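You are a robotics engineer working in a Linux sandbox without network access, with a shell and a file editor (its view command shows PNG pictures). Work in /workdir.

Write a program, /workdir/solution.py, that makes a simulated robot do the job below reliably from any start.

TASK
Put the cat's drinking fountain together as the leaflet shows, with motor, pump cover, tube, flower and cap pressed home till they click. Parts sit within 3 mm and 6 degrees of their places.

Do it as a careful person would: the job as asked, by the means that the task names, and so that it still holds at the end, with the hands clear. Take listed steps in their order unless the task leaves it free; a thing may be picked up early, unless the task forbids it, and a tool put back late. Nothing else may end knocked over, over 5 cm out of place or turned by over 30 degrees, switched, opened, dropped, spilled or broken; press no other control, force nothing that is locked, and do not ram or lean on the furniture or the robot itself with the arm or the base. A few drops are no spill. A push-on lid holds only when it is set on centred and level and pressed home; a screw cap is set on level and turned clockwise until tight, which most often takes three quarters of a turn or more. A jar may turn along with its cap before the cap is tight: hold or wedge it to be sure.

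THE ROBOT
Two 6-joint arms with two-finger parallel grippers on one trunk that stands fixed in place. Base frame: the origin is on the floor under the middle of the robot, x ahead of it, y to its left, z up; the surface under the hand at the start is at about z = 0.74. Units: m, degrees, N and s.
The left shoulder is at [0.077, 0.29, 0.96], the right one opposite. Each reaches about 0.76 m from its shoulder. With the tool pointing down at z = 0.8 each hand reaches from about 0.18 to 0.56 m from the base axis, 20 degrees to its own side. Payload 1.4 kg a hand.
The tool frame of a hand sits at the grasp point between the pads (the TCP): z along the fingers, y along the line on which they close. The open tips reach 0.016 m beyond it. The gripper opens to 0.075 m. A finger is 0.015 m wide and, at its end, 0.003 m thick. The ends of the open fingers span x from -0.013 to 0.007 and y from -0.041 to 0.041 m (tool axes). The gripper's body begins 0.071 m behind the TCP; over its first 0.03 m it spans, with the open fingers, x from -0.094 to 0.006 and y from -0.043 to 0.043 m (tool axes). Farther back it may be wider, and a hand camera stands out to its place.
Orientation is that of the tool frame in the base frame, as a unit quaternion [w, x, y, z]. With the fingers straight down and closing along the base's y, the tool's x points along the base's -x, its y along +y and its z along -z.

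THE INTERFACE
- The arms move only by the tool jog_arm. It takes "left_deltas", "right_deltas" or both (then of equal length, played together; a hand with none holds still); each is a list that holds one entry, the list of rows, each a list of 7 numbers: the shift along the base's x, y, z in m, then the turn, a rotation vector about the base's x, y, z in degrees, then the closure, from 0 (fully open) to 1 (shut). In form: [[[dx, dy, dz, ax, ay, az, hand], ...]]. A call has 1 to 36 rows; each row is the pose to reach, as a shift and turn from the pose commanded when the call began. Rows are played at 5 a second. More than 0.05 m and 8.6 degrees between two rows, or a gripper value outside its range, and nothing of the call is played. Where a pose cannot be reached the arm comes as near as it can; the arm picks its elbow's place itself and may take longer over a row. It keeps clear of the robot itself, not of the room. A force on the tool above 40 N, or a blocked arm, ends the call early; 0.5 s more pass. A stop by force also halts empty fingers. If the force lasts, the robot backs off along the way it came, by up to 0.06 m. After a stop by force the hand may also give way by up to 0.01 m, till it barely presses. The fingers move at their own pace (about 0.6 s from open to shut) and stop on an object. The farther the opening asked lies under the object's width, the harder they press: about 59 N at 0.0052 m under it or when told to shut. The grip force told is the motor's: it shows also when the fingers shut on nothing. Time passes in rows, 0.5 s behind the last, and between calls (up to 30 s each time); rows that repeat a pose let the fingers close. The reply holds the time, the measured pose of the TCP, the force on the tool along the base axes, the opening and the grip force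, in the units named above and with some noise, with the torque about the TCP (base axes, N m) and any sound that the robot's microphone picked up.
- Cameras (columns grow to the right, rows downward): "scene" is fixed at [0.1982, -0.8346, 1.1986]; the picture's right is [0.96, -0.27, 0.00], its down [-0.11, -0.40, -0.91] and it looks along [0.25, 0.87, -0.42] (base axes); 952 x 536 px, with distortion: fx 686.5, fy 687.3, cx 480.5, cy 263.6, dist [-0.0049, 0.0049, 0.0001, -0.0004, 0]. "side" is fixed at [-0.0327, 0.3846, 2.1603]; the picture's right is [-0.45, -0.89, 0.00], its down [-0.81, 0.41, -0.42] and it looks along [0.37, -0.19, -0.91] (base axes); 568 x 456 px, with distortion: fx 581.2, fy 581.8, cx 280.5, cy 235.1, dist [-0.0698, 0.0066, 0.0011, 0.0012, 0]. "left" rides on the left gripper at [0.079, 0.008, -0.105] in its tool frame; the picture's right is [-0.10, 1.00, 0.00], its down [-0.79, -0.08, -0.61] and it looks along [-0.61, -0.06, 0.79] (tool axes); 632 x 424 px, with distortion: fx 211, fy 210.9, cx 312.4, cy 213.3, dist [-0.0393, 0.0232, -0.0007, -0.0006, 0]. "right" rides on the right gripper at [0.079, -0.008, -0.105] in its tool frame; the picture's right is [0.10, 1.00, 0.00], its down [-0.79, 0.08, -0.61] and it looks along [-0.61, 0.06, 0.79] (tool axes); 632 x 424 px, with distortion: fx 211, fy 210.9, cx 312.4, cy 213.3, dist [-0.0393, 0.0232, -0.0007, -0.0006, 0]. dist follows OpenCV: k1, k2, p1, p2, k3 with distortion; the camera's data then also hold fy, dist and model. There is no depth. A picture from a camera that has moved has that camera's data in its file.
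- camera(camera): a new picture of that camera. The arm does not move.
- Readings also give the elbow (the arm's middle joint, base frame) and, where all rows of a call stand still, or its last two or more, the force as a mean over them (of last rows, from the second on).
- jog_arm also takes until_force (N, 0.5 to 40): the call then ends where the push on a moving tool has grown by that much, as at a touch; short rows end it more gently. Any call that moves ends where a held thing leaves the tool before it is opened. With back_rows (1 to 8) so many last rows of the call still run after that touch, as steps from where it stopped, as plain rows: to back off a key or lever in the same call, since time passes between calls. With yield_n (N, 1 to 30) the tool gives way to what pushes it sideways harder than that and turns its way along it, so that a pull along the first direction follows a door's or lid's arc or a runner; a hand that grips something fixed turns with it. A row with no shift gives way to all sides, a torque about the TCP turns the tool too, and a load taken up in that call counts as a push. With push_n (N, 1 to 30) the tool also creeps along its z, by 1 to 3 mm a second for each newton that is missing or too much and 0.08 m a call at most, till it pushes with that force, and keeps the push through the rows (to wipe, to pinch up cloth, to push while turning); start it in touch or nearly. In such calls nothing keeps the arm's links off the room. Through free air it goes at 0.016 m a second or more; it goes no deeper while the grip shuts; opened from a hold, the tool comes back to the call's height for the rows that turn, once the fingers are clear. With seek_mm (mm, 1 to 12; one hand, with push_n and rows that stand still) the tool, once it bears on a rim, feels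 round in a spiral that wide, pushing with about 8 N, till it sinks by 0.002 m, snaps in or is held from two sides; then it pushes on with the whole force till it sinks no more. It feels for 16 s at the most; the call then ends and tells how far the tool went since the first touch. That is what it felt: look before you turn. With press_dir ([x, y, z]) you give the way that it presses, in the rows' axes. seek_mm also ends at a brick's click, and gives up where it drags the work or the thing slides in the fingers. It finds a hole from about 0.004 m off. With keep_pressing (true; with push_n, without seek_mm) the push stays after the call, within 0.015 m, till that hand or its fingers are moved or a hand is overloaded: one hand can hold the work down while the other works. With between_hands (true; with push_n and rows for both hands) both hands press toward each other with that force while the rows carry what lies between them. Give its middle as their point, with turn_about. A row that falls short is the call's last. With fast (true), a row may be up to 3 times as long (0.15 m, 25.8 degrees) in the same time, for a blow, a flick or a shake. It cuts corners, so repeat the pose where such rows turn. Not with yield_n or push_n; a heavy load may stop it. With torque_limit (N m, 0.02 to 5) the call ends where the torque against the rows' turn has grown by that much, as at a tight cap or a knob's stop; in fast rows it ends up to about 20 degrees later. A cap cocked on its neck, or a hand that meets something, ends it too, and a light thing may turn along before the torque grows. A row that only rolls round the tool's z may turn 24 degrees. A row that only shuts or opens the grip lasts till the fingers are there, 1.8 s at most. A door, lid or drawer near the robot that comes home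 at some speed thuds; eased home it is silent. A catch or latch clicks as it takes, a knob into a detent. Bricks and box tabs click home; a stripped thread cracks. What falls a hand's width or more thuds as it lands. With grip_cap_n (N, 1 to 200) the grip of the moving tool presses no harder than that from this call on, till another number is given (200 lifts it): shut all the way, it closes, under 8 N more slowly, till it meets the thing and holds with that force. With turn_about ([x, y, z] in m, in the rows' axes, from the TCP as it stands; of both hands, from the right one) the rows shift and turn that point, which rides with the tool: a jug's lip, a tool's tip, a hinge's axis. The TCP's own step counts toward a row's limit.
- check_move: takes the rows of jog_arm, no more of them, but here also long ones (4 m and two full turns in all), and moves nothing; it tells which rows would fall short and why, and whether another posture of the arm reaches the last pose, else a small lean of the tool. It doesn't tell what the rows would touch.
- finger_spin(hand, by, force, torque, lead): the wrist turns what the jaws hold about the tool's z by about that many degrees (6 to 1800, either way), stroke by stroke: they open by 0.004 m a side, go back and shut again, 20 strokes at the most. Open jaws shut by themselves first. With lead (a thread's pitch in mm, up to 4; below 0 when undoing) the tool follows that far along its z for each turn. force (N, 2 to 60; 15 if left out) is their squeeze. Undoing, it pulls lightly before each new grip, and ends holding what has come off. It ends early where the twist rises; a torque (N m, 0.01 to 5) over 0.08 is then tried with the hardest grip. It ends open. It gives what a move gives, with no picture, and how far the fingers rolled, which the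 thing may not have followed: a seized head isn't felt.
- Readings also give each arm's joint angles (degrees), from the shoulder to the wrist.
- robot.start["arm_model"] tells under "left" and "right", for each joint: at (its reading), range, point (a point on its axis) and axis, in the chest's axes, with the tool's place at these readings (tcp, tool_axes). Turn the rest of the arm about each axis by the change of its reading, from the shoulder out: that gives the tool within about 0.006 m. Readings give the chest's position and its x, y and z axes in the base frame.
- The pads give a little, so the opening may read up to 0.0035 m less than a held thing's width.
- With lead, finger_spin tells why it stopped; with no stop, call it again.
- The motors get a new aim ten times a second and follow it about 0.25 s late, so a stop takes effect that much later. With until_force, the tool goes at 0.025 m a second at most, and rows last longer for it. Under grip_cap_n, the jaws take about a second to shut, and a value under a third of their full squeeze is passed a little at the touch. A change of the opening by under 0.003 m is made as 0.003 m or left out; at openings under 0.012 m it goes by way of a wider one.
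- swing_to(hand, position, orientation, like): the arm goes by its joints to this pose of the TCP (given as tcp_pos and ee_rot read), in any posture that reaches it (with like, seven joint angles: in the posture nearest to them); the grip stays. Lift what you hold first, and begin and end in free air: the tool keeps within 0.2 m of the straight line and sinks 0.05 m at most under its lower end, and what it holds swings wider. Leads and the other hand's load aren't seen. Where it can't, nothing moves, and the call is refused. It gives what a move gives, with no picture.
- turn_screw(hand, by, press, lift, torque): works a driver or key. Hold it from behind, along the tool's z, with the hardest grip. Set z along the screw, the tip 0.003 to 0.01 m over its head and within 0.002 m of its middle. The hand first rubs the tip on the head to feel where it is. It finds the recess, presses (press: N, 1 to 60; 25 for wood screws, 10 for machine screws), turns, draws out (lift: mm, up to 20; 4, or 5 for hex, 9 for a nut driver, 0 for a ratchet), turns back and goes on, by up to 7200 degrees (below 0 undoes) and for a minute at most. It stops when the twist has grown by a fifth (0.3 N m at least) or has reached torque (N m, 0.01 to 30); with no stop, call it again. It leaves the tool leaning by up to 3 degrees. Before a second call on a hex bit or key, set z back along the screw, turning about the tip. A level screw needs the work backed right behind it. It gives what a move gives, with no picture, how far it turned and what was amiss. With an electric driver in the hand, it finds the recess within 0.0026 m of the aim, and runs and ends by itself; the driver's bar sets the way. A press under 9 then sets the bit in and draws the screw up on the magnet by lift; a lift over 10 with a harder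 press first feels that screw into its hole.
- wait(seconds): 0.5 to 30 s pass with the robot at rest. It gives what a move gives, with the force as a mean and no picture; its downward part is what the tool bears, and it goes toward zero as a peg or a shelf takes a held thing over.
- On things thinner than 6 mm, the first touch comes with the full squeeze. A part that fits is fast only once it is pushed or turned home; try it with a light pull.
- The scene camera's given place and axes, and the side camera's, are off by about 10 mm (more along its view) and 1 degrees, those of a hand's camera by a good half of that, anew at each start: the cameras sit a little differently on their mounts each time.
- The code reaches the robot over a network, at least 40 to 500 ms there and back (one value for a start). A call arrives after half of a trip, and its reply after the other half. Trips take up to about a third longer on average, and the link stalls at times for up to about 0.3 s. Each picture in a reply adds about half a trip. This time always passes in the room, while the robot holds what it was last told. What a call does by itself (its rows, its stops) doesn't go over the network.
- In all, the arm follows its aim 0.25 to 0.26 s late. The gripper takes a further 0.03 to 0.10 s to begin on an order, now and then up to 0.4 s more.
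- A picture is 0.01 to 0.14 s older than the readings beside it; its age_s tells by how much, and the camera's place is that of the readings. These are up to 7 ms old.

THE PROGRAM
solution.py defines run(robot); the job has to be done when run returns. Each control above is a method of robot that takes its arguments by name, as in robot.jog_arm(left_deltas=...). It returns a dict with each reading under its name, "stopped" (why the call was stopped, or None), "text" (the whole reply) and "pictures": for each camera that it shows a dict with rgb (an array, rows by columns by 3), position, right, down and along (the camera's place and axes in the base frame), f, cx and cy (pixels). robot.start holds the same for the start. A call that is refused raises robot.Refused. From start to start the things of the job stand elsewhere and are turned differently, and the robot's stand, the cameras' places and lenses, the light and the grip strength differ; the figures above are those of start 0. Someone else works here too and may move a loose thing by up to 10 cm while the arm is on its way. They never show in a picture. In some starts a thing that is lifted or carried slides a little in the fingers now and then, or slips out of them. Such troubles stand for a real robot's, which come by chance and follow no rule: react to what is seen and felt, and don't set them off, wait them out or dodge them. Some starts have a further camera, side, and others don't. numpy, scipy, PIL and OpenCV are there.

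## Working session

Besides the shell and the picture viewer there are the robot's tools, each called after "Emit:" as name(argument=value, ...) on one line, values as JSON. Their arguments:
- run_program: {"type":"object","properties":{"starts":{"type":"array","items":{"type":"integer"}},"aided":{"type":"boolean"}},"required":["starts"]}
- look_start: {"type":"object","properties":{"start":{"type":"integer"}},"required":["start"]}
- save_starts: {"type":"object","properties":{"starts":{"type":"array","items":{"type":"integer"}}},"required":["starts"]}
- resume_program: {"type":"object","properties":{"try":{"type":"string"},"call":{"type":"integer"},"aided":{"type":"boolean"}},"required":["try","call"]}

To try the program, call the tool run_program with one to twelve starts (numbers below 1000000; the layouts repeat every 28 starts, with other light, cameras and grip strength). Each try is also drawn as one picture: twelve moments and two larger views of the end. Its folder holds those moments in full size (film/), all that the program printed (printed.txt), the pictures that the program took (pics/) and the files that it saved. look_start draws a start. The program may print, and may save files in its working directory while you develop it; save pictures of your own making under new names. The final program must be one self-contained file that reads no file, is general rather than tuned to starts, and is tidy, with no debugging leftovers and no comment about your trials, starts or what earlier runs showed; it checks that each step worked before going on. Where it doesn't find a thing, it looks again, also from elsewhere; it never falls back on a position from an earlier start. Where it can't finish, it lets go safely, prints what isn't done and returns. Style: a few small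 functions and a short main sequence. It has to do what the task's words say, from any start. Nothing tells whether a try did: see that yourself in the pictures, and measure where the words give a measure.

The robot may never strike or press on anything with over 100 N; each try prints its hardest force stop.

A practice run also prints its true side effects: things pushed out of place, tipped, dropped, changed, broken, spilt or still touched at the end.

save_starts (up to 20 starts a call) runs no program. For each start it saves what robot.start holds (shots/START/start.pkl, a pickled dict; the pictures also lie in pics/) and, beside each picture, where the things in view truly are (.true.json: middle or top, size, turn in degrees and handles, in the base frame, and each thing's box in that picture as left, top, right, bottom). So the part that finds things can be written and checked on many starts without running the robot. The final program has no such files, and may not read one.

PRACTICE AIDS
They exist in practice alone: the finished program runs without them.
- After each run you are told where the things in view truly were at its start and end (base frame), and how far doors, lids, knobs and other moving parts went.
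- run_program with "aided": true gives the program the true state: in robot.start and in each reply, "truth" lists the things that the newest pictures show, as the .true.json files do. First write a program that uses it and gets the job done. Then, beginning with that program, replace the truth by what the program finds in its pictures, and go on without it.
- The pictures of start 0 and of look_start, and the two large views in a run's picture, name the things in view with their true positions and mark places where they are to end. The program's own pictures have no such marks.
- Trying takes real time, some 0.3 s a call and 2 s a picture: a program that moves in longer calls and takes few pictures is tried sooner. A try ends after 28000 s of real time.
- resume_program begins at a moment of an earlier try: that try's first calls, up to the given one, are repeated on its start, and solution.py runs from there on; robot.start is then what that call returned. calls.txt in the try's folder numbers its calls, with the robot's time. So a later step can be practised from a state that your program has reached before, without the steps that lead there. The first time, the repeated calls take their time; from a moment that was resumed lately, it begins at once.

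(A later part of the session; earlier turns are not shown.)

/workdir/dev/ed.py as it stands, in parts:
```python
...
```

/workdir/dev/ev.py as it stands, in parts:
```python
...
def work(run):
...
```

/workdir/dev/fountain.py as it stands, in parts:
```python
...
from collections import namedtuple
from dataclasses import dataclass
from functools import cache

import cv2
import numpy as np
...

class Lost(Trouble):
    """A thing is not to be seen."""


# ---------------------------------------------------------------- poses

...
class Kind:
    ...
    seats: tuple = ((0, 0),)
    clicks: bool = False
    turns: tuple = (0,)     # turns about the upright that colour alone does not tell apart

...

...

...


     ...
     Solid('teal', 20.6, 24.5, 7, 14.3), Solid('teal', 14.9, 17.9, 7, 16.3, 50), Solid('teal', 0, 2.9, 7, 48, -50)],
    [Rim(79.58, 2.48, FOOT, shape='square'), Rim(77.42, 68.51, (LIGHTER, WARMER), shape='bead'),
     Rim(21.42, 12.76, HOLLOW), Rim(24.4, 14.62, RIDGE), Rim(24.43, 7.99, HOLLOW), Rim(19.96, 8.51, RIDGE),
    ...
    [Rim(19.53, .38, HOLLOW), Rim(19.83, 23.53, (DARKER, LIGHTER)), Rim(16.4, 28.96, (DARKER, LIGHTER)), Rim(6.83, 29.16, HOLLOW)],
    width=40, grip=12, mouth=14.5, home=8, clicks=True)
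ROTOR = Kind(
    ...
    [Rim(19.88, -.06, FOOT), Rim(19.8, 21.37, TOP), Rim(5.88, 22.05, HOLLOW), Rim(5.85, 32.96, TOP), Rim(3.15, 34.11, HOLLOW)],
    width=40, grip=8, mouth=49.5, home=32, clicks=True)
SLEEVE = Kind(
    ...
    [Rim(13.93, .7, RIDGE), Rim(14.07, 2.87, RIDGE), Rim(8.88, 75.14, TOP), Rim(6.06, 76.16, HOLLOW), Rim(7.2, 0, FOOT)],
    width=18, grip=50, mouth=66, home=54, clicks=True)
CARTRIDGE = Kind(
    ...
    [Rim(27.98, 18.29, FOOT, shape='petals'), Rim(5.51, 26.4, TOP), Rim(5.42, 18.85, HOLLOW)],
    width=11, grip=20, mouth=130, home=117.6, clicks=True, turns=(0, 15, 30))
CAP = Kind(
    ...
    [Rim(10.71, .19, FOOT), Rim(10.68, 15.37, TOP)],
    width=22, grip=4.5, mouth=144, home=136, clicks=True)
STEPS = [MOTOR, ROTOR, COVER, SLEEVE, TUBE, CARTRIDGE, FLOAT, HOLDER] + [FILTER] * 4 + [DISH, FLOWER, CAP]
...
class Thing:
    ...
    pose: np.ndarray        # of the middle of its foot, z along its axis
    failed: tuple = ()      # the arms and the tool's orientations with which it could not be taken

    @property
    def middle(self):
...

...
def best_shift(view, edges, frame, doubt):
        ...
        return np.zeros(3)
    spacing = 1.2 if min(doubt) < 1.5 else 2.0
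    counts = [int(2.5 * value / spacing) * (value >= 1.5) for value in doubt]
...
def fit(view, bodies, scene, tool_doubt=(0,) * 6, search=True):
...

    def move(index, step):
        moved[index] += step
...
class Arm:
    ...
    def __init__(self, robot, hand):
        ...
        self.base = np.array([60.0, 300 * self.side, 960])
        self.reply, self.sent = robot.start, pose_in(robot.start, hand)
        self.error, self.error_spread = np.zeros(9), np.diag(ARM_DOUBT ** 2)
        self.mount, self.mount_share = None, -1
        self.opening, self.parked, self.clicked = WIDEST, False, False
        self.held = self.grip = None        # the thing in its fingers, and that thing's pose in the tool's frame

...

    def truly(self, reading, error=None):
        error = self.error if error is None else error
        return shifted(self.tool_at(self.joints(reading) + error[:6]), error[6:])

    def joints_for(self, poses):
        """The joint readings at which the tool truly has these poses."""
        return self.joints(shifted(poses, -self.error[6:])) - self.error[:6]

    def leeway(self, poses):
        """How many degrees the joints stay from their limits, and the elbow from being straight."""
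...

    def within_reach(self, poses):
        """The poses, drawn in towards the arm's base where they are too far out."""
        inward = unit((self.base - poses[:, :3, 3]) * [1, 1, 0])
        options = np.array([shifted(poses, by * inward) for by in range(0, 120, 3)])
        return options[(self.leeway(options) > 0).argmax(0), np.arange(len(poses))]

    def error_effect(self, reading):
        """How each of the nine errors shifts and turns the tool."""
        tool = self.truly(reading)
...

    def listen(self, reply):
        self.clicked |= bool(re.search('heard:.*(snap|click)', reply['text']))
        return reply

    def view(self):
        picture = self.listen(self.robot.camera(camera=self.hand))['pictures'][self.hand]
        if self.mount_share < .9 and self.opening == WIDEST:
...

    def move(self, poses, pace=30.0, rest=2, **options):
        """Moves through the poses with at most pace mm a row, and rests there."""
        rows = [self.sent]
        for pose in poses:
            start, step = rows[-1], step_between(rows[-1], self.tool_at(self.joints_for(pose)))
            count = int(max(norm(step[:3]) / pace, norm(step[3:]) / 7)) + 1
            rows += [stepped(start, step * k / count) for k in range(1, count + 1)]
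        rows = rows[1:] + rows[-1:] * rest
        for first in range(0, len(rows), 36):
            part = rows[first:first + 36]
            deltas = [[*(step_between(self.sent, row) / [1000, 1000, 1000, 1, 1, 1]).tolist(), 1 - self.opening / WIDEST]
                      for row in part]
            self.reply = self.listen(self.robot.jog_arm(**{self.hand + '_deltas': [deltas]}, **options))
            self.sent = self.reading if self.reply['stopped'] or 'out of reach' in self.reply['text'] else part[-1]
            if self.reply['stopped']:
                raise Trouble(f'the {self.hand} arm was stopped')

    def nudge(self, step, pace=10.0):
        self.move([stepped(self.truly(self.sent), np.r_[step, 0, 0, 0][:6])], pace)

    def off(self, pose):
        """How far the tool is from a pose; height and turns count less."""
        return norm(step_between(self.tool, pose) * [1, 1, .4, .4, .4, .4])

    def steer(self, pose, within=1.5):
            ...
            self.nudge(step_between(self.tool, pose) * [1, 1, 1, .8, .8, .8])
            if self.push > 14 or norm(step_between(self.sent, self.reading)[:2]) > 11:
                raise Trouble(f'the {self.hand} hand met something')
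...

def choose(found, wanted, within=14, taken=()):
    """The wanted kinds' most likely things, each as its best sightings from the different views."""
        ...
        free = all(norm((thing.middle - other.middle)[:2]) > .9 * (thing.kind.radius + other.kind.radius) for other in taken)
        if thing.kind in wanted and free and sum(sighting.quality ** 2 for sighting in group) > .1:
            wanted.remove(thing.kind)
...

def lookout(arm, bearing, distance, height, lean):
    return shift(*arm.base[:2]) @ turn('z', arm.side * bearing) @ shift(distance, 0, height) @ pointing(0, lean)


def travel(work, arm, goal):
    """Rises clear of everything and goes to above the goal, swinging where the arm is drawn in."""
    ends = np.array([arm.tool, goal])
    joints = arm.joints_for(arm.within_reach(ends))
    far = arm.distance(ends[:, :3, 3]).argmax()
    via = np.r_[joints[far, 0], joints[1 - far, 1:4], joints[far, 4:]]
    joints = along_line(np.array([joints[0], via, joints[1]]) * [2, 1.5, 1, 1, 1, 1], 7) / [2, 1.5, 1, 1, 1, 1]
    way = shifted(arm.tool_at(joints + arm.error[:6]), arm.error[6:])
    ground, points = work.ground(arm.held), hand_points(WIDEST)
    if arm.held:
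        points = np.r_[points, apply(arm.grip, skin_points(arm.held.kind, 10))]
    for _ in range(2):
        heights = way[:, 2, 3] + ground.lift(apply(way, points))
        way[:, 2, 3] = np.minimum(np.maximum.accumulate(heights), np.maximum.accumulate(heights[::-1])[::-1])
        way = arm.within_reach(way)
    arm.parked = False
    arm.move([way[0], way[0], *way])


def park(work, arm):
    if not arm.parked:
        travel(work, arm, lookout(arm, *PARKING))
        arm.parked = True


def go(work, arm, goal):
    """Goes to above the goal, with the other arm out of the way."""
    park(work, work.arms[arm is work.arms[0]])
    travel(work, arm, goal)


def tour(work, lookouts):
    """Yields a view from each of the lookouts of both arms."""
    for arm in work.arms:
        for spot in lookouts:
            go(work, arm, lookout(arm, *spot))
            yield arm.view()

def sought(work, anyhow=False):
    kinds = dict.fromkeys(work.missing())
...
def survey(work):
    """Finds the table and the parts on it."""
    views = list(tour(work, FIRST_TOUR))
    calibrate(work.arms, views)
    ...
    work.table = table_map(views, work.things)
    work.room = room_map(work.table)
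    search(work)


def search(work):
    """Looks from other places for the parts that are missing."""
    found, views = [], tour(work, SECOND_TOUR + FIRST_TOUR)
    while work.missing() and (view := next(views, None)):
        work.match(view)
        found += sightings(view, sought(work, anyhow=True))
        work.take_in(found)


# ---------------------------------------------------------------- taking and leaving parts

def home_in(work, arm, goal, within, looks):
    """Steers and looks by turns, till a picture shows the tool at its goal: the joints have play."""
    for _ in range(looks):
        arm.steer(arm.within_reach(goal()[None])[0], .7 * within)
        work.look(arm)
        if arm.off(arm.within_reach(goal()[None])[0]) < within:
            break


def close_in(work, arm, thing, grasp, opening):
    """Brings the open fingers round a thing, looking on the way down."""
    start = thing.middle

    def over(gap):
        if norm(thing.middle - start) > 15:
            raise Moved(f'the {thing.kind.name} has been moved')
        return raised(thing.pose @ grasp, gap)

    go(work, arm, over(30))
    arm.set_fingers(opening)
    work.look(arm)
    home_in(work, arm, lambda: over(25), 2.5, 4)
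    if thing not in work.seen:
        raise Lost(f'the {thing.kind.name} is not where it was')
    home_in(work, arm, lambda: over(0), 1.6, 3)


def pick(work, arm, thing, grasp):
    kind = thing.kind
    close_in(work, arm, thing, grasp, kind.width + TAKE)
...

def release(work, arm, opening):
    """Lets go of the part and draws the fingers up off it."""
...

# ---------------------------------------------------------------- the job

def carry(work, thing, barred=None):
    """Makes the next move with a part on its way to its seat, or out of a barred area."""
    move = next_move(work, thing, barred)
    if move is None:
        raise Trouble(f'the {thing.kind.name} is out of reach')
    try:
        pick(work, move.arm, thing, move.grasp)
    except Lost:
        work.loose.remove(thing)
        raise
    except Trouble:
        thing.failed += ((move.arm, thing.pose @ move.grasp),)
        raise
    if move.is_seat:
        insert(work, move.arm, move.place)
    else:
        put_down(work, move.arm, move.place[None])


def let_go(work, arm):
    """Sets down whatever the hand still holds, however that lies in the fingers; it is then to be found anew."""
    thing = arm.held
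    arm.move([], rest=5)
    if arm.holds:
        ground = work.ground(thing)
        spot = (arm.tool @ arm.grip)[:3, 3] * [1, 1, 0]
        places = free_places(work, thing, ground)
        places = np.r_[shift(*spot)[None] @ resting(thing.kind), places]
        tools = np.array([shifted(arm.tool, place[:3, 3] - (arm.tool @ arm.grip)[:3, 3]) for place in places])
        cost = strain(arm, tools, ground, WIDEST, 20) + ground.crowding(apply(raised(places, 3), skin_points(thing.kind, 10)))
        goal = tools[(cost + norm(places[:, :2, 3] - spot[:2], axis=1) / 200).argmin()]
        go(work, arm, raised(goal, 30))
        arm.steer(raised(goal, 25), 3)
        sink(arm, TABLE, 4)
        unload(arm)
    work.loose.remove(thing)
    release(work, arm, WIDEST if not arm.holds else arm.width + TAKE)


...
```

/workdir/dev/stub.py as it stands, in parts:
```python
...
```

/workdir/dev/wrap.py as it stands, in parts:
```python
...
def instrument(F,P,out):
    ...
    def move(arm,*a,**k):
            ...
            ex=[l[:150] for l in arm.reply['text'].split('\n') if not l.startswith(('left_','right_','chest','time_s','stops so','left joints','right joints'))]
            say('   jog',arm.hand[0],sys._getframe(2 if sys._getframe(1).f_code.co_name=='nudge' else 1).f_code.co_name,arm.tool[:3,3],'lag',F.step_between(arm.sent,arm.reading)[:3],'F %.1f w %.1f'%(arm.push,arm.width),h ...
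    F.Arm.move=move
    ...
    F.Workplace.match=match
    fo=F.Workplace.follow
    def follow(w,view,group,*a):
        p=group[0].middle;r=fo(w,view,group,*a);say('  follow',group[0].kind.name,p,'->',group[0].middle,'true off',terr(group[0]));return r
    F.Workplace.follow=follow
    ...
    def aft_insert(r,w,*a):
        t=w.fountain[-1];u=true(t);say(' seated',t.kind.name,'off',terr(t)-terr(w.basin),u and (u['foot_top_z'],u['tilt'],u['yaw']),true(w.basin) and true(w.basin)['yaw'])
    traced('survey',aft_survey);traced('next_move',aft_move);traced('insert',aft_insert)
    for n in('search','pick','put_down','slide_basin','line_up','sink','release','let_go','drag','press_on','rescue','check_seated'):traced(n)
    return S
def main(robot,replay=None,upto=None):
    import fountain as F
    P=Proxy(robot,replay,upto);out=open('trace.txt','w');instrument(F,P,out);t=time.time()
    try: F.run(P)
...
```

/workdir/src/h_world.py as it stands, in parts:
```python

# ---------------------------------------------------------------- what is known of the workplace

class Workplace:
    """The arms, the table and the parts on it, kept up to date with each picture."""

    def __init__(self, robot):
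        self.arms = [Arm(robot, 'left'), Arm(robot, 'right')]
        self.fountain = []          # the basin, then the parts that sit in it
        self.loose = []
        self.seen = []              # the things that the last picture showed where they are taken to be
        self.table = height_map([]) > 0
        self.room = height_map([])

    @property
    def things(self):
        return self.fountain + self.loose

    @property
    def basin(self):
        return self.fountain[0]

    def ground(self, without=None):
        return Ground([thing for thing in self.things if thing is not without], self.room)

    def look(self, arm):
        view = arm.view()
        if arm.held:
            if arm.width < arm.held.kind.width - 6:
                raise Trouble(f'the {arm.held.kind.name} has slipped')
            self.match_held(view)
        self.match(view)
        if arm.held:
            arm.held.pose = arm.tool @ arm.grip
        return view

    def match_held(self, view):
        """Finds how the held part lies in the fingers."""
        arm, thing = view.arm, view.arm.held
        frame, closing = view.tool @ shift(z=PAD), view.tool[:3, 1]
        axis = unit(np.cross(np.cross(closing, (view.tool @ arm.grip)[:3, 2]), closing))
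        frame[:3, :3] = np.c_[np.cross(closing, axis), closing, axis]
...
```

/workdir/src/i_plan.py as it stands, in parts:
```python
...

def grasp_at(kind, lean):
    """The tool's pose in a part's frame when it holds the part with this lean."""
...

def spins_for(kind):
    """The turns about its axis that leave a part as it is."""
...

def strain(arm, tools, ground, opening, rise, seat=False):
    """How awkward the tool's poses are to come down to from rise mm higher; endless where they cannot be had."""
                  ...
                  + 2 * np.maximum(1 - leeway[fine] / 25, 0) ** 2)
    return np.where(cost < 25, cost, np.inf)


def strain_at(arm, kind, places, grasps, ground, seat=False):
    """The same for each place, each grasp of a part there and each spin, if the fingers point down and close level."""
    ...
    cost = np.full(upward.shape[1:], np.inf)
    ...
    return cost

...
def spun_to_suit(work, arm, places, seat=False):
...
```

```bash
cd /workdir/dev; python - <<'E'
from ed import *
# parts
sub('b',"    clicks: bool = False\n","    clicks: tuple = ()      # if it clicks home: the height of a face on which fingertips can press, and their opening\n")
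sub('b',"home=8, clicks=True","home=8, clicks=(29.5, 20)")
sub('b',"home=32, clicks=True","home=32, clicks=(22, 22)")
sub('b',"home=54, clicks=True","home=54, clicks=(76, 12.5)")
sub('b',"home=117.6, clicks=True","home=117.6, clicks=(18.6, 17)")
sub('b',"home=136, clicks=True","home=136, clicks=(15.5, 4)")
sub('b',"could not be taken\n","could not be taken\n    misses: int = 0         # how many pictures in a row should have shown it and did not\n")
sub('b',"Rim(79.58, 2.48, FOOT","Rim(79.5, 1.9, FOOT")
# view
sub('c',"spacing = 1.2 if min(doubt) < 1.5 else 2.0","spacing = max(1.2 if min(doubt) < 1.5 else 2.0, max(doubt) / 16)")
# arm
sub('e',"""        self.reply, self.sent = robot.start, pose_in(robot.start, hand)
""","""        self.reply, self.opening, self.post = robot.start, WIDEST, None
""")
sub('e',"""        self.opening, self.parked, self.clicked = WIDEST, False, False
""","""        self.lag = np.zeros(3)              # how far the tool has fallen behind its commands since it last moved freely
        self.clicks = 0                     # how many parts were heard to click home, less those that popped out again
""")
put('e',"    def truly(","    def joints_for(",'''    def truly(self, reading, error=None):
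        return self.pose_for(self.joints(reading), error)

    def pose_for(self, joints, error=None):
        """The tool's true pose at these joint readings."""
        error = self.error if error is None else error
        return shifted(self.tool_at(joints + error[:6]), error[6:])

''')
put('e',"    def within_reach(","    def error_effect(",'''    def within_reach(self, poses):
        """The poses, drawn in where they are too far out, and with no joint past its end."""
        inward = unit((self.base - poses[..., :3, 3]) * [1, 1, 0])
        options = self.joints_for(np.array([shifted(poses, by * inward) for by in range(0, 120, 3)]))
        bent = options[..., 2:3] + min(0, self.error[2]) > JOINT_RANGES[2, 0]
        return self.pose_for(np.clip(np.take_along_axis(options, bent.argmax(0)[None], 0)[0], *JOINT_RANGES.T))

''')
put('e',"    def listen(","    def view(",'''    def listen(self, reply):
        heard = ' '.join(re.findall('heard:.*', reply['text']))
        self.clicks += len(re.findall('snap|click', heard)) - heard.count('pop')
        return reply

''')
put('e',"    def move(","    def off(",'''    def move(self, poses, pace=30.0, rest=2, **options):
        """Moves through the poses with at most pace mm a row, and rests there."""
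        rows = [self.reading]
        for pose in poses:
            start, step = rows[-1], step_between(rows[-1], self.tool_at(self.joints_for(pose)))
            count = int(max(norm(step[:3]) / pace, norm(step[3:]) / 7)) + 1
            rows += [stepped(start, step * k / count) for k in range(1, count + 1)]
        rows += rows[-1:] * rest
        for first in range(0, len(rows) - 1, 36):
            deltas = [[*(step_between(rows[first], row) / [1000, 1000, 1000, 1, 1, 1]).tolist(), 1 - self.opening / WIDEST]
                      for row in rows[first + 1:first + 37]]
            self.reply = self.listen(self.robot.jog_arm(**{self.hand + '_deltas': [deltas]}, **options))
            if self.reply['stopped']:
                self.lag = np.zeros(3)
                raise Trouble(f'the {self.hand} arm was stopped')
        self.lag = self.lag + (rows[-1] - self.reading)[:3, 3]

    def nudge(self, step, pace=10.0):
        self.move([stepped(self.tool, np.r_[step, 0, 0, 0][:6])], pace)

    def rise(self, by):
        self.move([self.within_reach(raised(self.tool, by))], 8)

''')
sub('e',"norm(step_between(self.sent, self.reading)[:2]) > 11","norm(self.lag[:2]) > 11")
# survey
sub('f',"def choose(found, wanted, within=14, taken=()):","def choose(found, wanted, within=14, taken=(), least=.1):")
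sub('f',"for sighting in group) > .1:","for sighting in group) > least:")
# world
open('/workdir/src/h_world.py','w').write('''

# ---------------------------------------------------------------- what is known of the workplace

def overall(matches):
    count = sum(match.count for match in matches.values())
    return Match(count, sum(match.count * match.share for match in matches.values()) / max(count, 1))


class Workplace:
    """The arms, the table and the parts on it, kept up to date with each picture."""

    def __init__(self, robot):
        self.arms = [Arm(robot, 'left'), Arm(robot, 'right')]
        self.fountain = []          # the basin, then the parts that sit in it
        self.loose = []
        self.lost = []              # things that are not where they were
        self.seen = []              # the things that the last picture showed where they are taken to be
        self.site = np.zeros(3)     # where the basin was last found to stand well
        self.table = height_map([]) > 0
        self.room = height_map([])

    @property
    def things(self):
        return self.fountain + self.loose

    @property
    def basin(self):
        return self.fountain[0]

    @property
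    def clicks_due(self):
        return sum(bool(thing.kind.clicks) for thing in self.fountain) - sum(arm.clicks for arm in self.arms)

    def other(self, arm):
        return self.arms[arm is self.arms[0]]

    def ground(self, without=None):
        return Ground([thing for thing in self.things if thing is not without], self.room)

    def look(self, arm):
        view = arm.view()
        if arm.held:
            if arm.width < arm.held.kind.width - 6:
                raise Trouble(f'the {arm.held.kind.name} has slipped')
            self.match_held(view)
        if self.other(arm).post == 'watching':
            self.watch(arm)
        else:
            self.match(view)
        if arm.held:
            arm.held.pose = arm.tool @ arm.grip
        return view

    def match_held(self, view):
        """Finds how the held part lies in the fingers. A small part's distance from the camera hardly shows."""
        arm, thing = view.arm, view.arm.held
        frame, closing = view.tool @ shift(z=PAD), view.tool[:3, 1]
        axis = unit(np.cross(np.cross(closing, (view.tool @ arm.grip)[:3, 2]), closing))
        frame[:3, :3] = np.c_[np.cross(closing, axis), closing, axis]
        best = -1, None
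        for doubt in ((1 if thing.kind.square else .04, .5, 1.4, .7, 2, 2), (4, 1, 4, 2, 8, 6)):
            thing.pose = view.tool @ arm.grip
            share = fit(view, [Body([thing], frame, doubt)], self.things)[thing].share
            if share > best[0] + .2:
                best = share, thing.pose
            if share > .7:
                break
        arm.held_share, thing.pose = best
        arm.grip = inv(view.tool) @ thing.pose

    def watch(self, arm):
        """Finds a held part from the other hand, for it hides the fountain from its own."""
        thing, view = arm.held, self.other(arm).view()
        self.match(view)
        if fit(view, [on_table(thing, 4, 4, 1, 1.5)], self.things)[thing].share > .45:
            arm.learn(arm.reading, thing.pose @ inv(arm.grip))

    def match(self, view):
        """Finds where the tool is among the things, and looks for those that are not in their places."""
        held = [arm.held for arm in self.arms]
        groups = [self.fountain] + [[thing] for thing in self.loose if thing not in held and norm(thing.middle - view.eye) < 450]
        tool, poses, doubt = view.tool, [thing.pose for thing in self.things], view.arm.doubt(view.reading)
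        groups, missed, self.seen = [group for group in groups if group], [], []
        while groups:
            matches = fit(view, [on_table(group[0], 2.5, spin=1.5)._replace(things=group) for group in groups], self.things, doubt)
            matches = [overall({thing: matches[thing] for thing in group}) for group in groups]
            self.shares = {group[0]: match for group, match in zip(groups, matches)}
            poor = [count > 0 and share < .45 for count, share in matches]
            if not any(poor):
                self.seen = [thing for group, match in zip(groups, matches) if match.count >= 12 for thing in group]
                view.arm.learn(view.reading, view.tool)
                break
            missed += [group for group, match, bad in zip(groups, matches, poor) if bad and match.count >= 20]
            groups = [group for group, bad in zip(groups, poor) if not bad]
            view.tool = tool
            for thing, pose in zip(self.things, poses):
                thing.pose = pose
        for group in missed:
            if self.follow(view, group):
                self.seen += group
            else:
                group[0].misses += 1
                if group[0].misses > 3:
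                    self.lose(group[0])
        for thing in self.seen:
            thing.misses = 0

    def follow(self, view, group):
        """Looks for a thing that may have been moved: a large one by its outline, a small one by its colour."""
        thing, poses = group[0], [member.pose for member in group]
        if thing.kind.square:
            for doubt in (10, 44):
                match = overall(fit(view, [on_table(thing, doubt, spin=3)._replace(things=group)], self.things))
                if match.count > 150 and match.share > .6:
                    return True
                for member, pose in zip(group, poses):
                    member.pose = pose
            return False
        found = [sighting for sighting in sightings(view, [(thing.kind, thing.lying)])
                 if sighting.quality > .45 and norm(sighting.thing.middle - thing.middle) < 130]
        for best, *_ in choose(found, [thing.kind], taken=[other for other in self.things if other is not thing]):
            thing.pose = settled(best)
        return thing.pose is not poses[0]

    def lose(self, thing):
        """Takes it that a thing is not where it was."""
        thing.misses = 4
        self.loose = [other for other in self.loose if other is not thing]
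        self.lost = [other for other in self.lost if other is not thing] + [thing]

    def missing(self):
        kinds = [BASIN] + STEPS
        for thing in self.things:
            kinds.remove(thing.kind)
        return kinds

    def complete(self):
        return not self.missing() and self.basin.misses < 4

    def take_in(self, found, least=.1):
        """Adds the missing things that the sightings show."""
        for best, *_ in choose(found, self.missing(), taken=self.things, least=least):
            (self.fountain if best.thing.kind is BASIN else self.loose).append(Thing(best.thing.kind, settled(best)))
''')
# planning
put('i',"def grasp_at(","def spins_for(",'''def grasp_at(height, lean):
    """The tool's pose in a part's frame when it has this lean and its fingertips are at this height."""
    tip = 5 * np.cos(np.radians(lean)) + 6 * abs(np.sin(np.radians(lean)))
    return shift(z=height + tip) @ pointing(0, lean) @ shift(z=-PAD)


def grasps_for(thing):
    kind = thing.kind
    leans = range(-120, 121, 5) if thing.lying else range(0 if kind.square else -50, 51, 5)
    return np.array([turn('z', spin) @ grasp_at(kind.grip, lean)
                     for lean in leans for spin in range(0, 90 if kind.square else 1, 15)])


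''')
sub('i',"grasp_at(BASIN, lean)","grasp_at(BASIN.grip, lean)")
sub('i',"def strain(arm, tools, ground, opening, rise, seat=False):","def strain(arm, tools, ground, opening, rise, seat=False, most=25):")
sub('i',"np.where(cost < 25, cost, np.inf)","np.where(cost < most, cost, np.inf)")
sub('i',"def strain_at(arm, kind, places, grasps, ground, seat=False):","def strain_at(arm, kind, places, grasps, ground, seat=False, most=25):")
sub('i',"""    cost[fine] = strain(arm, raised(places[place] @ holds[grasp, spin], kind.drop * seat), ground, kind.width + opening, rise, seat)
""","""    tools = raised(places[place] @ holds[grasp, spin], kind.drop * seat)
    cost[fine] = strain(arm, tools, ground, kind.width + opening, rise, seat, most)
""")
sub('i',"work.ground(arm.held), seat)[:, 0]","work.ground(arm.held), seat, 120)[:, 0]")
open('/workdir/src/i_plan.py','a').write('''

def pressing_grasp(work, thing):
    """The arm and the tool's pose, in a seated part's frame, with which fingertips best press on it."""
    grasps = np.array([grasp_at(thing.kind.clicks[0] + 6, lean) for lean in range(0, 46, 5)])
    cost = np.array([strain_at(arm, thing.kind, thing.pose[None], grasps, work.ground(thing), True)[0] for arm in work.arms])
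    if np.isinf(cost.min()):
        raise Trouble(f'the {thing.kind.name} is out of reach')
    hand, grasp, spin = np.unravel_index(cost.argmin(), cost.shape)
    return work.arms[hand], spins_for(thing.kind)[spin] @ grasps[grasp]
''')
E
cat t11.py
```

```text
from lab import *
import time
L=pickle.load(open('../layouts.pkl','rb')) if 0 else None
def world(i):
    import json
    st=pickle.load(open(f'../shots/{i}/start.pkl','rb'));w=Workplace(types.SimpleNamespace(start=st));seen={}
    for f in glob.glob(f'../shots/{i}/pics/*.true.json'):
        for t in json.load(open(f))['things']: seen[t['name'],tuple(t.get('centre',()))]=t
    T=true_things(list(seen.values()));w.fountain=[t for t in T if t.kind is BASIN];w.loose=[t for t in T if t.kind is not BASIN]
    b=w.basin.middle;X,Y=np.meshgrid(np.arange(405*2//2*1+1)*2+119,np.arange(780)*2-781,indexing='ij');X=X[:len(w.table)];Y=Y[:len(w.table)]
    front=min(45*np.floor((b[0]-190-5)/45)+5,min(t.middle[0]-t.kind.radius for t in T)-8)
    w.table=(X>front)&(X<front+520)&(Y<b[1]+680)&~((abs(Y-b[1])<210)&(X>front+335));w.room=room_map(w.table)
    return w
def do(w,t,barred=None):
    o=''
    for _ in range(4):
        m=next_move(w,t,barred)
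        if m is None: return o+'FAIL'
        o+='%s%.0f'%(m.arm.hand[0],angle_of(-m.grasp[2,0],-m.grasp[2,2]))
        if m.is_seat: t.pose=w.basin.pose@m.place;w.loose.remove(t);w.fountain.append(t);return o
        t.pose=m.place
        if barred is not None and t not in in_the_way(w,barred): return o
    return o+'LOOP'
if __name__=='__main__':
  for i in map(int,sys.argv[1:]):
    w=world(i);t0=time.time();by=basin_shift(w);o=[]
    if by.any():
        area=swept(w.basin,by)
        for t in in_the_way(w,area): o.append('(%s %s)'%(t.kind.name[-4:],do(w,t,cv2.dilate(np.uint8(area),disc(14))>0)))
        try: a,g=wall_grasp(w,by)
        except Trouble: o.append('NOSLIDE')
        w.basin.pose=shifted(w.basin.pose,by)
    for k in STEPS:
        ts=[t for t in w.loose if t.kind is k]
        if ts:
            r=do(w,ts[0]);o.append(k.name[-4:]+':'+r)
            if 'FAIL' in r:w.loose.remove(ts[0])
    print(i,'%.0fs'%(time.time()-t0),by[:2],[round(norm((w.basin.middle-a.base)[:2])) for a in w.arms],' '.join(o),flush=True)
```

```bash
cd /workdir/dev; python - <<'E'
from ed import *
sub('h',"if self.other(arm).post == 'watching':","if arm.held and self.other(arm).post == 'watching':")
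put('j',"def lookout(","def sought(",'''def lookout(arm, bearing, distance, height, lean):
    return shift(*arm.base[:2]) @ turn('z', arm.side * bearing) @ shift(distance, 0, height) @ pointing(0, lean)


def bearing_of(arm, point):
    return arm.side * angle_of(point[1] - arm.base[1], point[0] - arm.base[0])


def lookouts_on(work, point):
    """Three lookouts, for the nearer arm, round a point."""
    arm = min(work.arms, key=lambda arm: arm.distance(point))
    lean = np.clip((arm.distance(point) - 400) / 8, 0, 25)
    distance = np.clip(arm.distance(point) - 5 * lean, 260, 520)
    return [(arm, (np.clip(bearing_of(arm, point) + aside, -45, 30), distance, 940, lean)) for aside in (0, 12, -12)]


def travel(work, arm, goal, post=None):
    """Rises clear of everything and goes to above the goal, swinging where the arm is drawn in."""
    ends = np.array([arm.tool, goal])
    joints = arm.joints_for(arm.within_reach(ends))
    far = arm.distance(ends[:, :3, 3]).argmax()
    via = np.r_[joints[far, 0], joints[1 - far, 1:4], joints[far, 4:]]
    way = arm.pose_for(along_line(np.array([joints[0], via, joints[1]]) * [2, 1.5, 1, 1, 1, 1], 7) / [2, 1.5, 1, 1, 1, 1])
    ground, points = work.ground(arm.held), hand_points(WIDEST)
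    if arm.held:
        points = np.r_[points, apply(arm.grip, skin_points(arm.held.kind, 10))]
    for _ in range(2):
        heights = way[:, 2, 3] + ground.lift(apply(way, points))
        way[:, 2, 3] = np.minimum(np.maximum.accumulate(heights), np.maximum.accumulate(heights[::-1])[::-1])
        way = arm.within_reach(way)
    arm.post = None
    arm.move([way[0], way[0], *way])
    arm.post, arm.lag = post, np.zeros(3)


def park(work, arm):
    if arm.post != 'parked':
        travel(work, arm, lookout(arm, *PARKING), 'parked')


def go(work, arm, goal):
    """Goes to above the goal, with the other arm out of the way."""
    park(work, work.other(arm))
    travel(work, arm, goal)


def come_to_watch(work, arm):
    """Brings a free hand to where it sees the fountain from the side."""
    middle = work.basin.middle
    arm.opening = WIDEST
    travel(work, arm, lookout(arm, bearing_of(arm, middle), max(arm.distance(middle) - 220, 240), 920, 15), 'watching')


def tour(work, lookouts):
    """Yields a view from each lookout, with the fingers wide open."""
    for arm, spot in lookouts:
        go(work, arm, lookout(arm, *spot))
        if arm.opening < WIDEST:
            arm.set_fingers(WIDEST)
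        yield arm.view()


''')
sub('j',"views = list(tour(work, FIRST_TOUR))","views = list(tour(work, product(work.arms, FIRST_TOUR)))")
sub('a',"from functools import cache\n","from functools import cache\nfrom itertools import product\n")
sub('a',"from dataclasses","from contextlib import suppress\nfrom dataclasses")
sub('j',"    work.room = room_map(work.table)\n    search(work)\n","    work.room = room_map(work.table)\n")
put('j',"def search(",None,'''def search(work):
    """Looks for the things that are missing: where they were last, then all over the table."""
    near = [spot for thing in work.lost for spot in lookouts_on(work, thing.middle)]
    found, views = [], tour(work, near + list(product(work.arms, SECOND_TOUR + FIRST_TOUR)))
    while not work.complete() and (view := next(views, None)):
        work.match(view)
        found += sightings(view, sought(work, anyhow=True))
        work.take_in(found, least=.3)
    work.take_in(found)
    work.lost = []


# ---------------------------------------------------------------- taking and leaving parts

# Where a part is tried on its seat, one after the other: along the hand's line of sight and across it.
TRIALS = ((0, 0), (-1.5, 0), (1.5, 0), (0, 1.5), (0, -1.5), (-3, 0), (3, 0))


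def home_in(work, arm, goal, within, looks):
    """Steers and looks by turns, till a picture shows the tool at its goal: the joints have play."""
    for _ in range(looks):
        arm.steer(arm.within_reach(goal()), .7 * within)
        work.look(arm)
        if arm.off(arm.within_reach(goal())) < within:
            break


def expect(work, thing):
    if thing not in work.seen:
        work.lose(work.basin if thing in work.fountain else thing)
        raise Trouble(f'the {thing.kind.name} is not where it was')


def close_in(work, arm, thing, grasp, opening):
    """Brings the open fingers round a thing, looking on the way down."""
    places = {other: other.middle for other in work.things}

    def over(gap):
        if any(other not in work.things or norm(other.middle - place) > 15 for other, place in places.items()):
            raise Moved('something has been moved')
        return raised(thing.pose @ grasp, gap)

    go(work, arm, over(30))
    arm.set_fingers(opening)
    work.look(arm)
    home_in(work, arm, lambda: over(25), 2.5, 4)
    expect(work, thing)
    home_in(work, arm, lambda: over(0), 1.6, 3)


def pick(work, arm, thing, grasp):
    kind = thing.kind
    close_in(work, arm, thing, grasp, kind.width + TAKE)
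    grip = inv(arm.tool) @ thing.pose
    arm.set_fingers(0, grip_cap_n=60 if kind.clicks else 45 if kind.square else 25)
    if abs(arm.width - kind.width + 1.5) > 4:
        arm.set_fingers(kind.width + TAKE)
        raise Trouble(f'the fingers did not close on the {kind.name}')
    arm.held, arm.grip = thing, shifted(grip, [0, -apply(grip, np.array([0, 0, kind.grip + 7]))[1], 0])
    arm.rise(20)
    work.look(arm)


def foot_height(arm):
    return (arm.tool @ arm.grip)[2, 3] - TABLE


def sink(arm, level, force):
    """Lowers the held part towards a level over the table, till it bears on something."""
    free = min(arm.push, 2)
    while (gap := foot_height(arm) - level) > -2.5 and arm.push - free < (force if gap < 4 else 9):
        arm.nudge([0, 0, -np.clip(gap / 2, 2.5, 7)], 3)


def unload(arm):
    """Takes the push off the hand."""
    for _ in range(4):
        if arm.push < 4:
            break
        arm.nudge([0, 0, arm.push / 2.2], 4)


def press(work, arm):
    """Pushes down till all has clicked that should. Tells whether it has."""
    for _ in range(32):
        if work.clicks_due <= 0 or arm.push > 35:
            break
        arm.nudge([0, 0, -2.5], 3)
    unload(arm)
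    return work.clicks_due <= 0


def release(work, arm, opening):
    """Lets go of the part and draws the fingers up off it."""
    arm.set_fingers(opening)
    kind, arm.held = arm.held.kind, None
    arm.rise(kind.height - kind.grip + 12)


def put_down(work, arm, places):
    """Stands the held part on the best of the places on the table."""
    thing, place = arm.held, spun_to_suit(work, arm, places)
    go(work, arm, raised(place, 25) @ inv(arm.grip))
    work.look(arm)
    for gap in (25, 6):
        home_in(work, arm, lambda: raised(place, gap) @ inv(arm.grip), 2.5, 2)
    sink(arm, place[2, 3] - TABLE, 3)
    thing.pose = shifted(place, ((arm.tool @ arm.grip)[:3, 3] - place[:3, 3]) * [1, 1, 0])
    unload(arm)
    release(work, arm, thing.kind.width + TAKE)
    work.look(arm)


def let_go(work, arm):
    """Sets down whatever the hand still holds, however that lies in the fingers; it is then to be found anew."""
    thing = arm.held
    arm.move([], rest=5)
    thing.pose = arm.tool @ arm.grip
    if arm.holds:
        lowest = apply(thing.pose, skin_points(thing.kind, 10))[:, 2].min()
        upright = shift(*thing.middle[:2], lowest) @ turn('z', angle_of(thing.pose[1, 0], thing.pose[0, 0]))
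        arm.grip, thing.pose = inv(arm.tool) @ upright, upright
        thing.pose = spun_to_suit(work, arm, free_places(work, thing, work.ground(thing)))
        go(work, arm, raised(thing.pose, 30) @ inv(arm.grip))
        arm.steer(raised(thing.pose, 20) @ inv(arm.grip), 3)
        sink(arm, -5, 4)
        unload(arm)
    work.lose(thing)
    release(work, arm, arm.width + TAKE)


def enter(work, arm, seat):
    """Lowers the held part into its seat (a pose in the basin's frame), trying a little aside where it catches."""
    kind = arm.held.kind
    gap = depth = kind.mouth - kind.home

    def over(height, aside=(0, 0)):
        goal = work.basin.pose @ raised(seat, height) @ inv(arm.grip)
        return shifted(goal, np.dot(aside, unit(np.array([-goal[:3, 0], goal[:3, 1]]) * [1, 1, 0])))

    go(work, arm, over(depth + 15))
    if kind.square:
        come_to_watch(work, work.other(arm))
    work.look(arm)
    home_in(work, arm, lambda: over(max(depth + 12, 82 - kind.home)), 2, 3)
    expect(work, work.basin)
    for aside in np.array(TRIALS):
        home_in(work, arm, lambda: over(min(gap, depth) + 3, aside * (gap > depth - 4)), .8, 8)
        sink(arm, kind.home + kind.drop, 6 if kind.clicks else 10)
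        unload(arm)
        work.look(arm)
        gap = foot_height(arm) - kind.home
        if gap - kind.drop < min(depth - 2, 4.5):
            return
        arm.rise(4)
    raise Trouble(f'the {kind.name} does not go into its seat')


def sits(work, arm, thing):
    """Tells whether a part has stayed in its seat. If not, its pose is that which the picture shows."""
    view, seat = work.look(arm), thing.pose
    match = fit(view, [on_table(thing, 2, 2, 3, 1)], work.things)[thing]
    aside = norm(np.cross(thing.middle - Thing(thing.kind, seat).middle, unit(thing.middle - view.eye)))
    work.check = match, aside, step_between(seat, thing.pose)
    if match.count > 30 and match.share > .6 and (aside > 3 or thing.pose[2, 2] < np.cos(np.radians(5.5))):
        return False
    thing.pose = seat
    return True


def insert(work, arm, seat):
    """Puts the held part in its seat and lets go. The parts down in the basin are pressed home in the grip."""
    thing, kind = arm.held, arm.held.kind
    seat = inv(work.basin.pose) @ spun_to_suit(work, arm, work.basin.pose @ seat[None], True)
    enter(work, arm, seat)
    if kind.clicks and kind.home < BASIN.height and not press(work, arm):
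        raise Trouble(f'the {kind.name} does not click')
    release(work, arm, kind.width + LEAVE)
    thing.pose = work.basin.pose @ seat
    work.loose.remove(thing)
    work.fountain.append(thing)
    if not sits(work, arm, thing) and not kind.clicks:
        work.loose.append(work.fountain.pop())


def press_on(work):
    """Presses with the fingertips on the topmost part that clicks: pressed in the grip, it may lever a lower one out."""
    thing = [thing for thing in work.fountain if thing.kind.clicks][-1]
    arm, grasp = pressing_grasp(work, thing)
    close_in(work, arm, thing, grasp, thing.kind.clicks[1])
    press(work, arm)
    arm.rise(20)
''')
open('/workdir/src/k_main.py','w').write('''

# ---------------------------------------------------------------- the job

def carry(work, thing, barred=None):
    """Makes the next move with a part on its way to its seat, or out of a barred area."""
    move = next_move(work, thing, barred)
    if move is None:
        work.lose(thing)
        raise Trouble(f'the {thing.kind.name} is out of reach')
    try:
        pick(work, move.arm, thing, move.grasp)
    except Moved:
        raise
    except Trouble:
        thing.failed += ((move.arm, thing.pose @ move.grasp),)
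        raise
    if move.is_seat:
        insert(work, move.arm, move.place)
    else:
        put_down(work, move.arm, move.place[None])


def slide_basin(work, by):
    arm, grasp = wall_grasp(work, by)
    close_in(work, arm, work.basin, grasp, 30)
    arm.set_fingers(0, grip_cap_n=40)
    start = arm.tool
    for _ in range(2):
        arm.nudge((by - (arm.tool - start)[:3, 3]) * [1, 1, 0], 8)
    arm.nudge(-.6 * arm.lag * [1, 1, 0])
    work.basin.pose = shifted(work.basin.pose, (arm.tool - start)[:3, 3] * [1, 1, 0])
    arm.set_fingers(24)
    arm.rise(35)
    work.look(arm)
    expect(work, work.basin)


def set_basin(work):
    """Slides the basin to where the hands reach well into it, moving parts aside first."""
    by = basin_shift(work)
    if by.any():
        area = swept(work.basin, by)
        for _ in range(12):
            if things := in_the_way(work, area):
                carry(work, things[0], cv2.dilate(np.uint8(area), disc(14)) > 0)
        slide_basin(work, by)
    work.site = work.basin.middle


def advance(work, step):
    """Does the next thing that is needed for a step of the leaflet."""
    kind = STEPS[step]
    search(work)
    things = [thing for thing in work.loose if thing.kind is kind]
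    if BASIN in work.missing():
        raise Trouble('the basin is nowhere to be seen')
    if norm(work.basin.middle - work.site) > 30 and step <= STEPS.index(HOLDER):
        set_basin(work)
    elif len(work.fountain) > step + 1:
        press_on(work)
    elif things:
        carry(work, things[0])
    else:
        raise Trouble(f'the {kind.name} is nowhere to be seen')


def free_hands(work):
    for arm in work.arms:
        if arm.held:
            let_go(work, arm)


def fit_part(work, step):
    """Tries till a step's part sits in the fountain and all has clicked. Tells whether it does."""
    for _ in range(14):
        try:
            free_hands(work)
            advance(work, step)
        except Trouble as trouble:
            print('Trying again:', trouble)
        if len(work.fountain) > step + 1 and work.clicks_due <= 0:
            return True
    return False


def run(robot):
    work, done = Workplace(robot), 0
    survey(work)
    while done < len(STEPS) and fit_part(work, done):
        done += 1
    with suppress(Trouble):
        free_hands(work)
        for arm in work.arms:
            park(work, arm)
    print('Not fitted: ' + ', '.join(kind.name for kind in STEPS[done:]) if STEPS[done:] else 'The fountain is put together.')
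''')
sub('a','''

class Lost(Trouble):
    """A thing is not to be seen."""
''','')
sub('j',"""    if kind.clicks and kind.home < BASIN.height and not press(work, arm):
""","""    if kind.clicks and kind.home < BASIN.height and not press(work, arm, 1):
""")
put('j',"def press(work","def release(",'''def press(work, arm, more=0):
    """Pushes down till the fountain's parts have clicked, and so many more. Tells whether they have."""
    for _ in range(32):
        if work.clicks_due + more <= 0 or arm.push > 35:
            break
        arm.nudge([0, 0, -2.5], 3)
    unload(arm)
    return work.clicks_due + more <= 0


''')
s=open('wrap.py').read()
s=s.replace("F.step_between(arm.sent,arm.reading)[:3]","arm.lag").replace("=='nudge'","in('nudge','rise')")
s=s.replace("'line_up','sink',","'enter','sink','press','come_to_watch',")
s=s.replace("u and (u['foot_top_z'],u['tilt'],u['yaw']),true(w.basin) and true(w.basin)['yaw'])","u and (u['foot_top_z'],u['tilt'],u['yaw']),true(w.basin) and true(w.basin)['yaw'],'check %d/%.2f %.1f'%(*w.check[0],w.check[1]),w.check[2],'due',w.clicks_due)")
s=s.replace("""    fo=F.Workplace.follow
""","""    wa=F.Workplace.watch
    def watch(w,arm):
        wa(w,arm);say('  watch',heldinfo(arm))
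    F.Workplace.watch=watch
    lo=F.Workplace.lose
    def lose(w,t):
        say('LOSE',t.kind.name,t.middle,'true off',terr(t));lo(w,t)
    F.Workplace.lose=lose
    fo=F.Workplace.follow
""").replace("'true off',terr(group[0]));return r","r,'true off',terr(group[0]));return r").replace("for n in('search',","for n in(")
open('wrap.py','w').write(s)
E
python -c "import lab"; cp stub.py ../solution.py; python -m pyflakes fountain.py 2>&1 | head; timeout 500 python t11.py 0 17
```

```text
python3.13: No module named pyflakes
0 7s [-30. -20.] [508, 542] otor:l20 otor:l40l15 over:l15 eeve:l15 tube:l100r-45l15 idge:r15 loat:l25 lder:l15 lter:r10 lter:r25 lter:r35l10 lter:l15 dish:r25 ower:r25 cap:r25
17 2s [0. 0.] [533, 508] otor:r15 otor:l20 over:l15 eeve:l20 tube:l-50r15 idge:r10 loat:r20 lder:l20 lter:r10 lter:r15 lter:r10 lter:l25 dish:r20 ower:r20 cap:r20
```

```bash
cd /workdir/dev; sed -i "s|^    P=Proxy(robot,replay,upto);out=open('trace.txt','w')|    __import__('shutil').copy('/workdir/dev/fountain.py','used.txt');P=Proxy(robot,replay,upto);out=open('trace.txt','w')|" wrap.py; grep -n used.txt wrap.py | cut -c1-80
```

```text
104:    __import__('shutil').copy('/workdir/dev/fountain.py','used.txt');P=Proxy
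```

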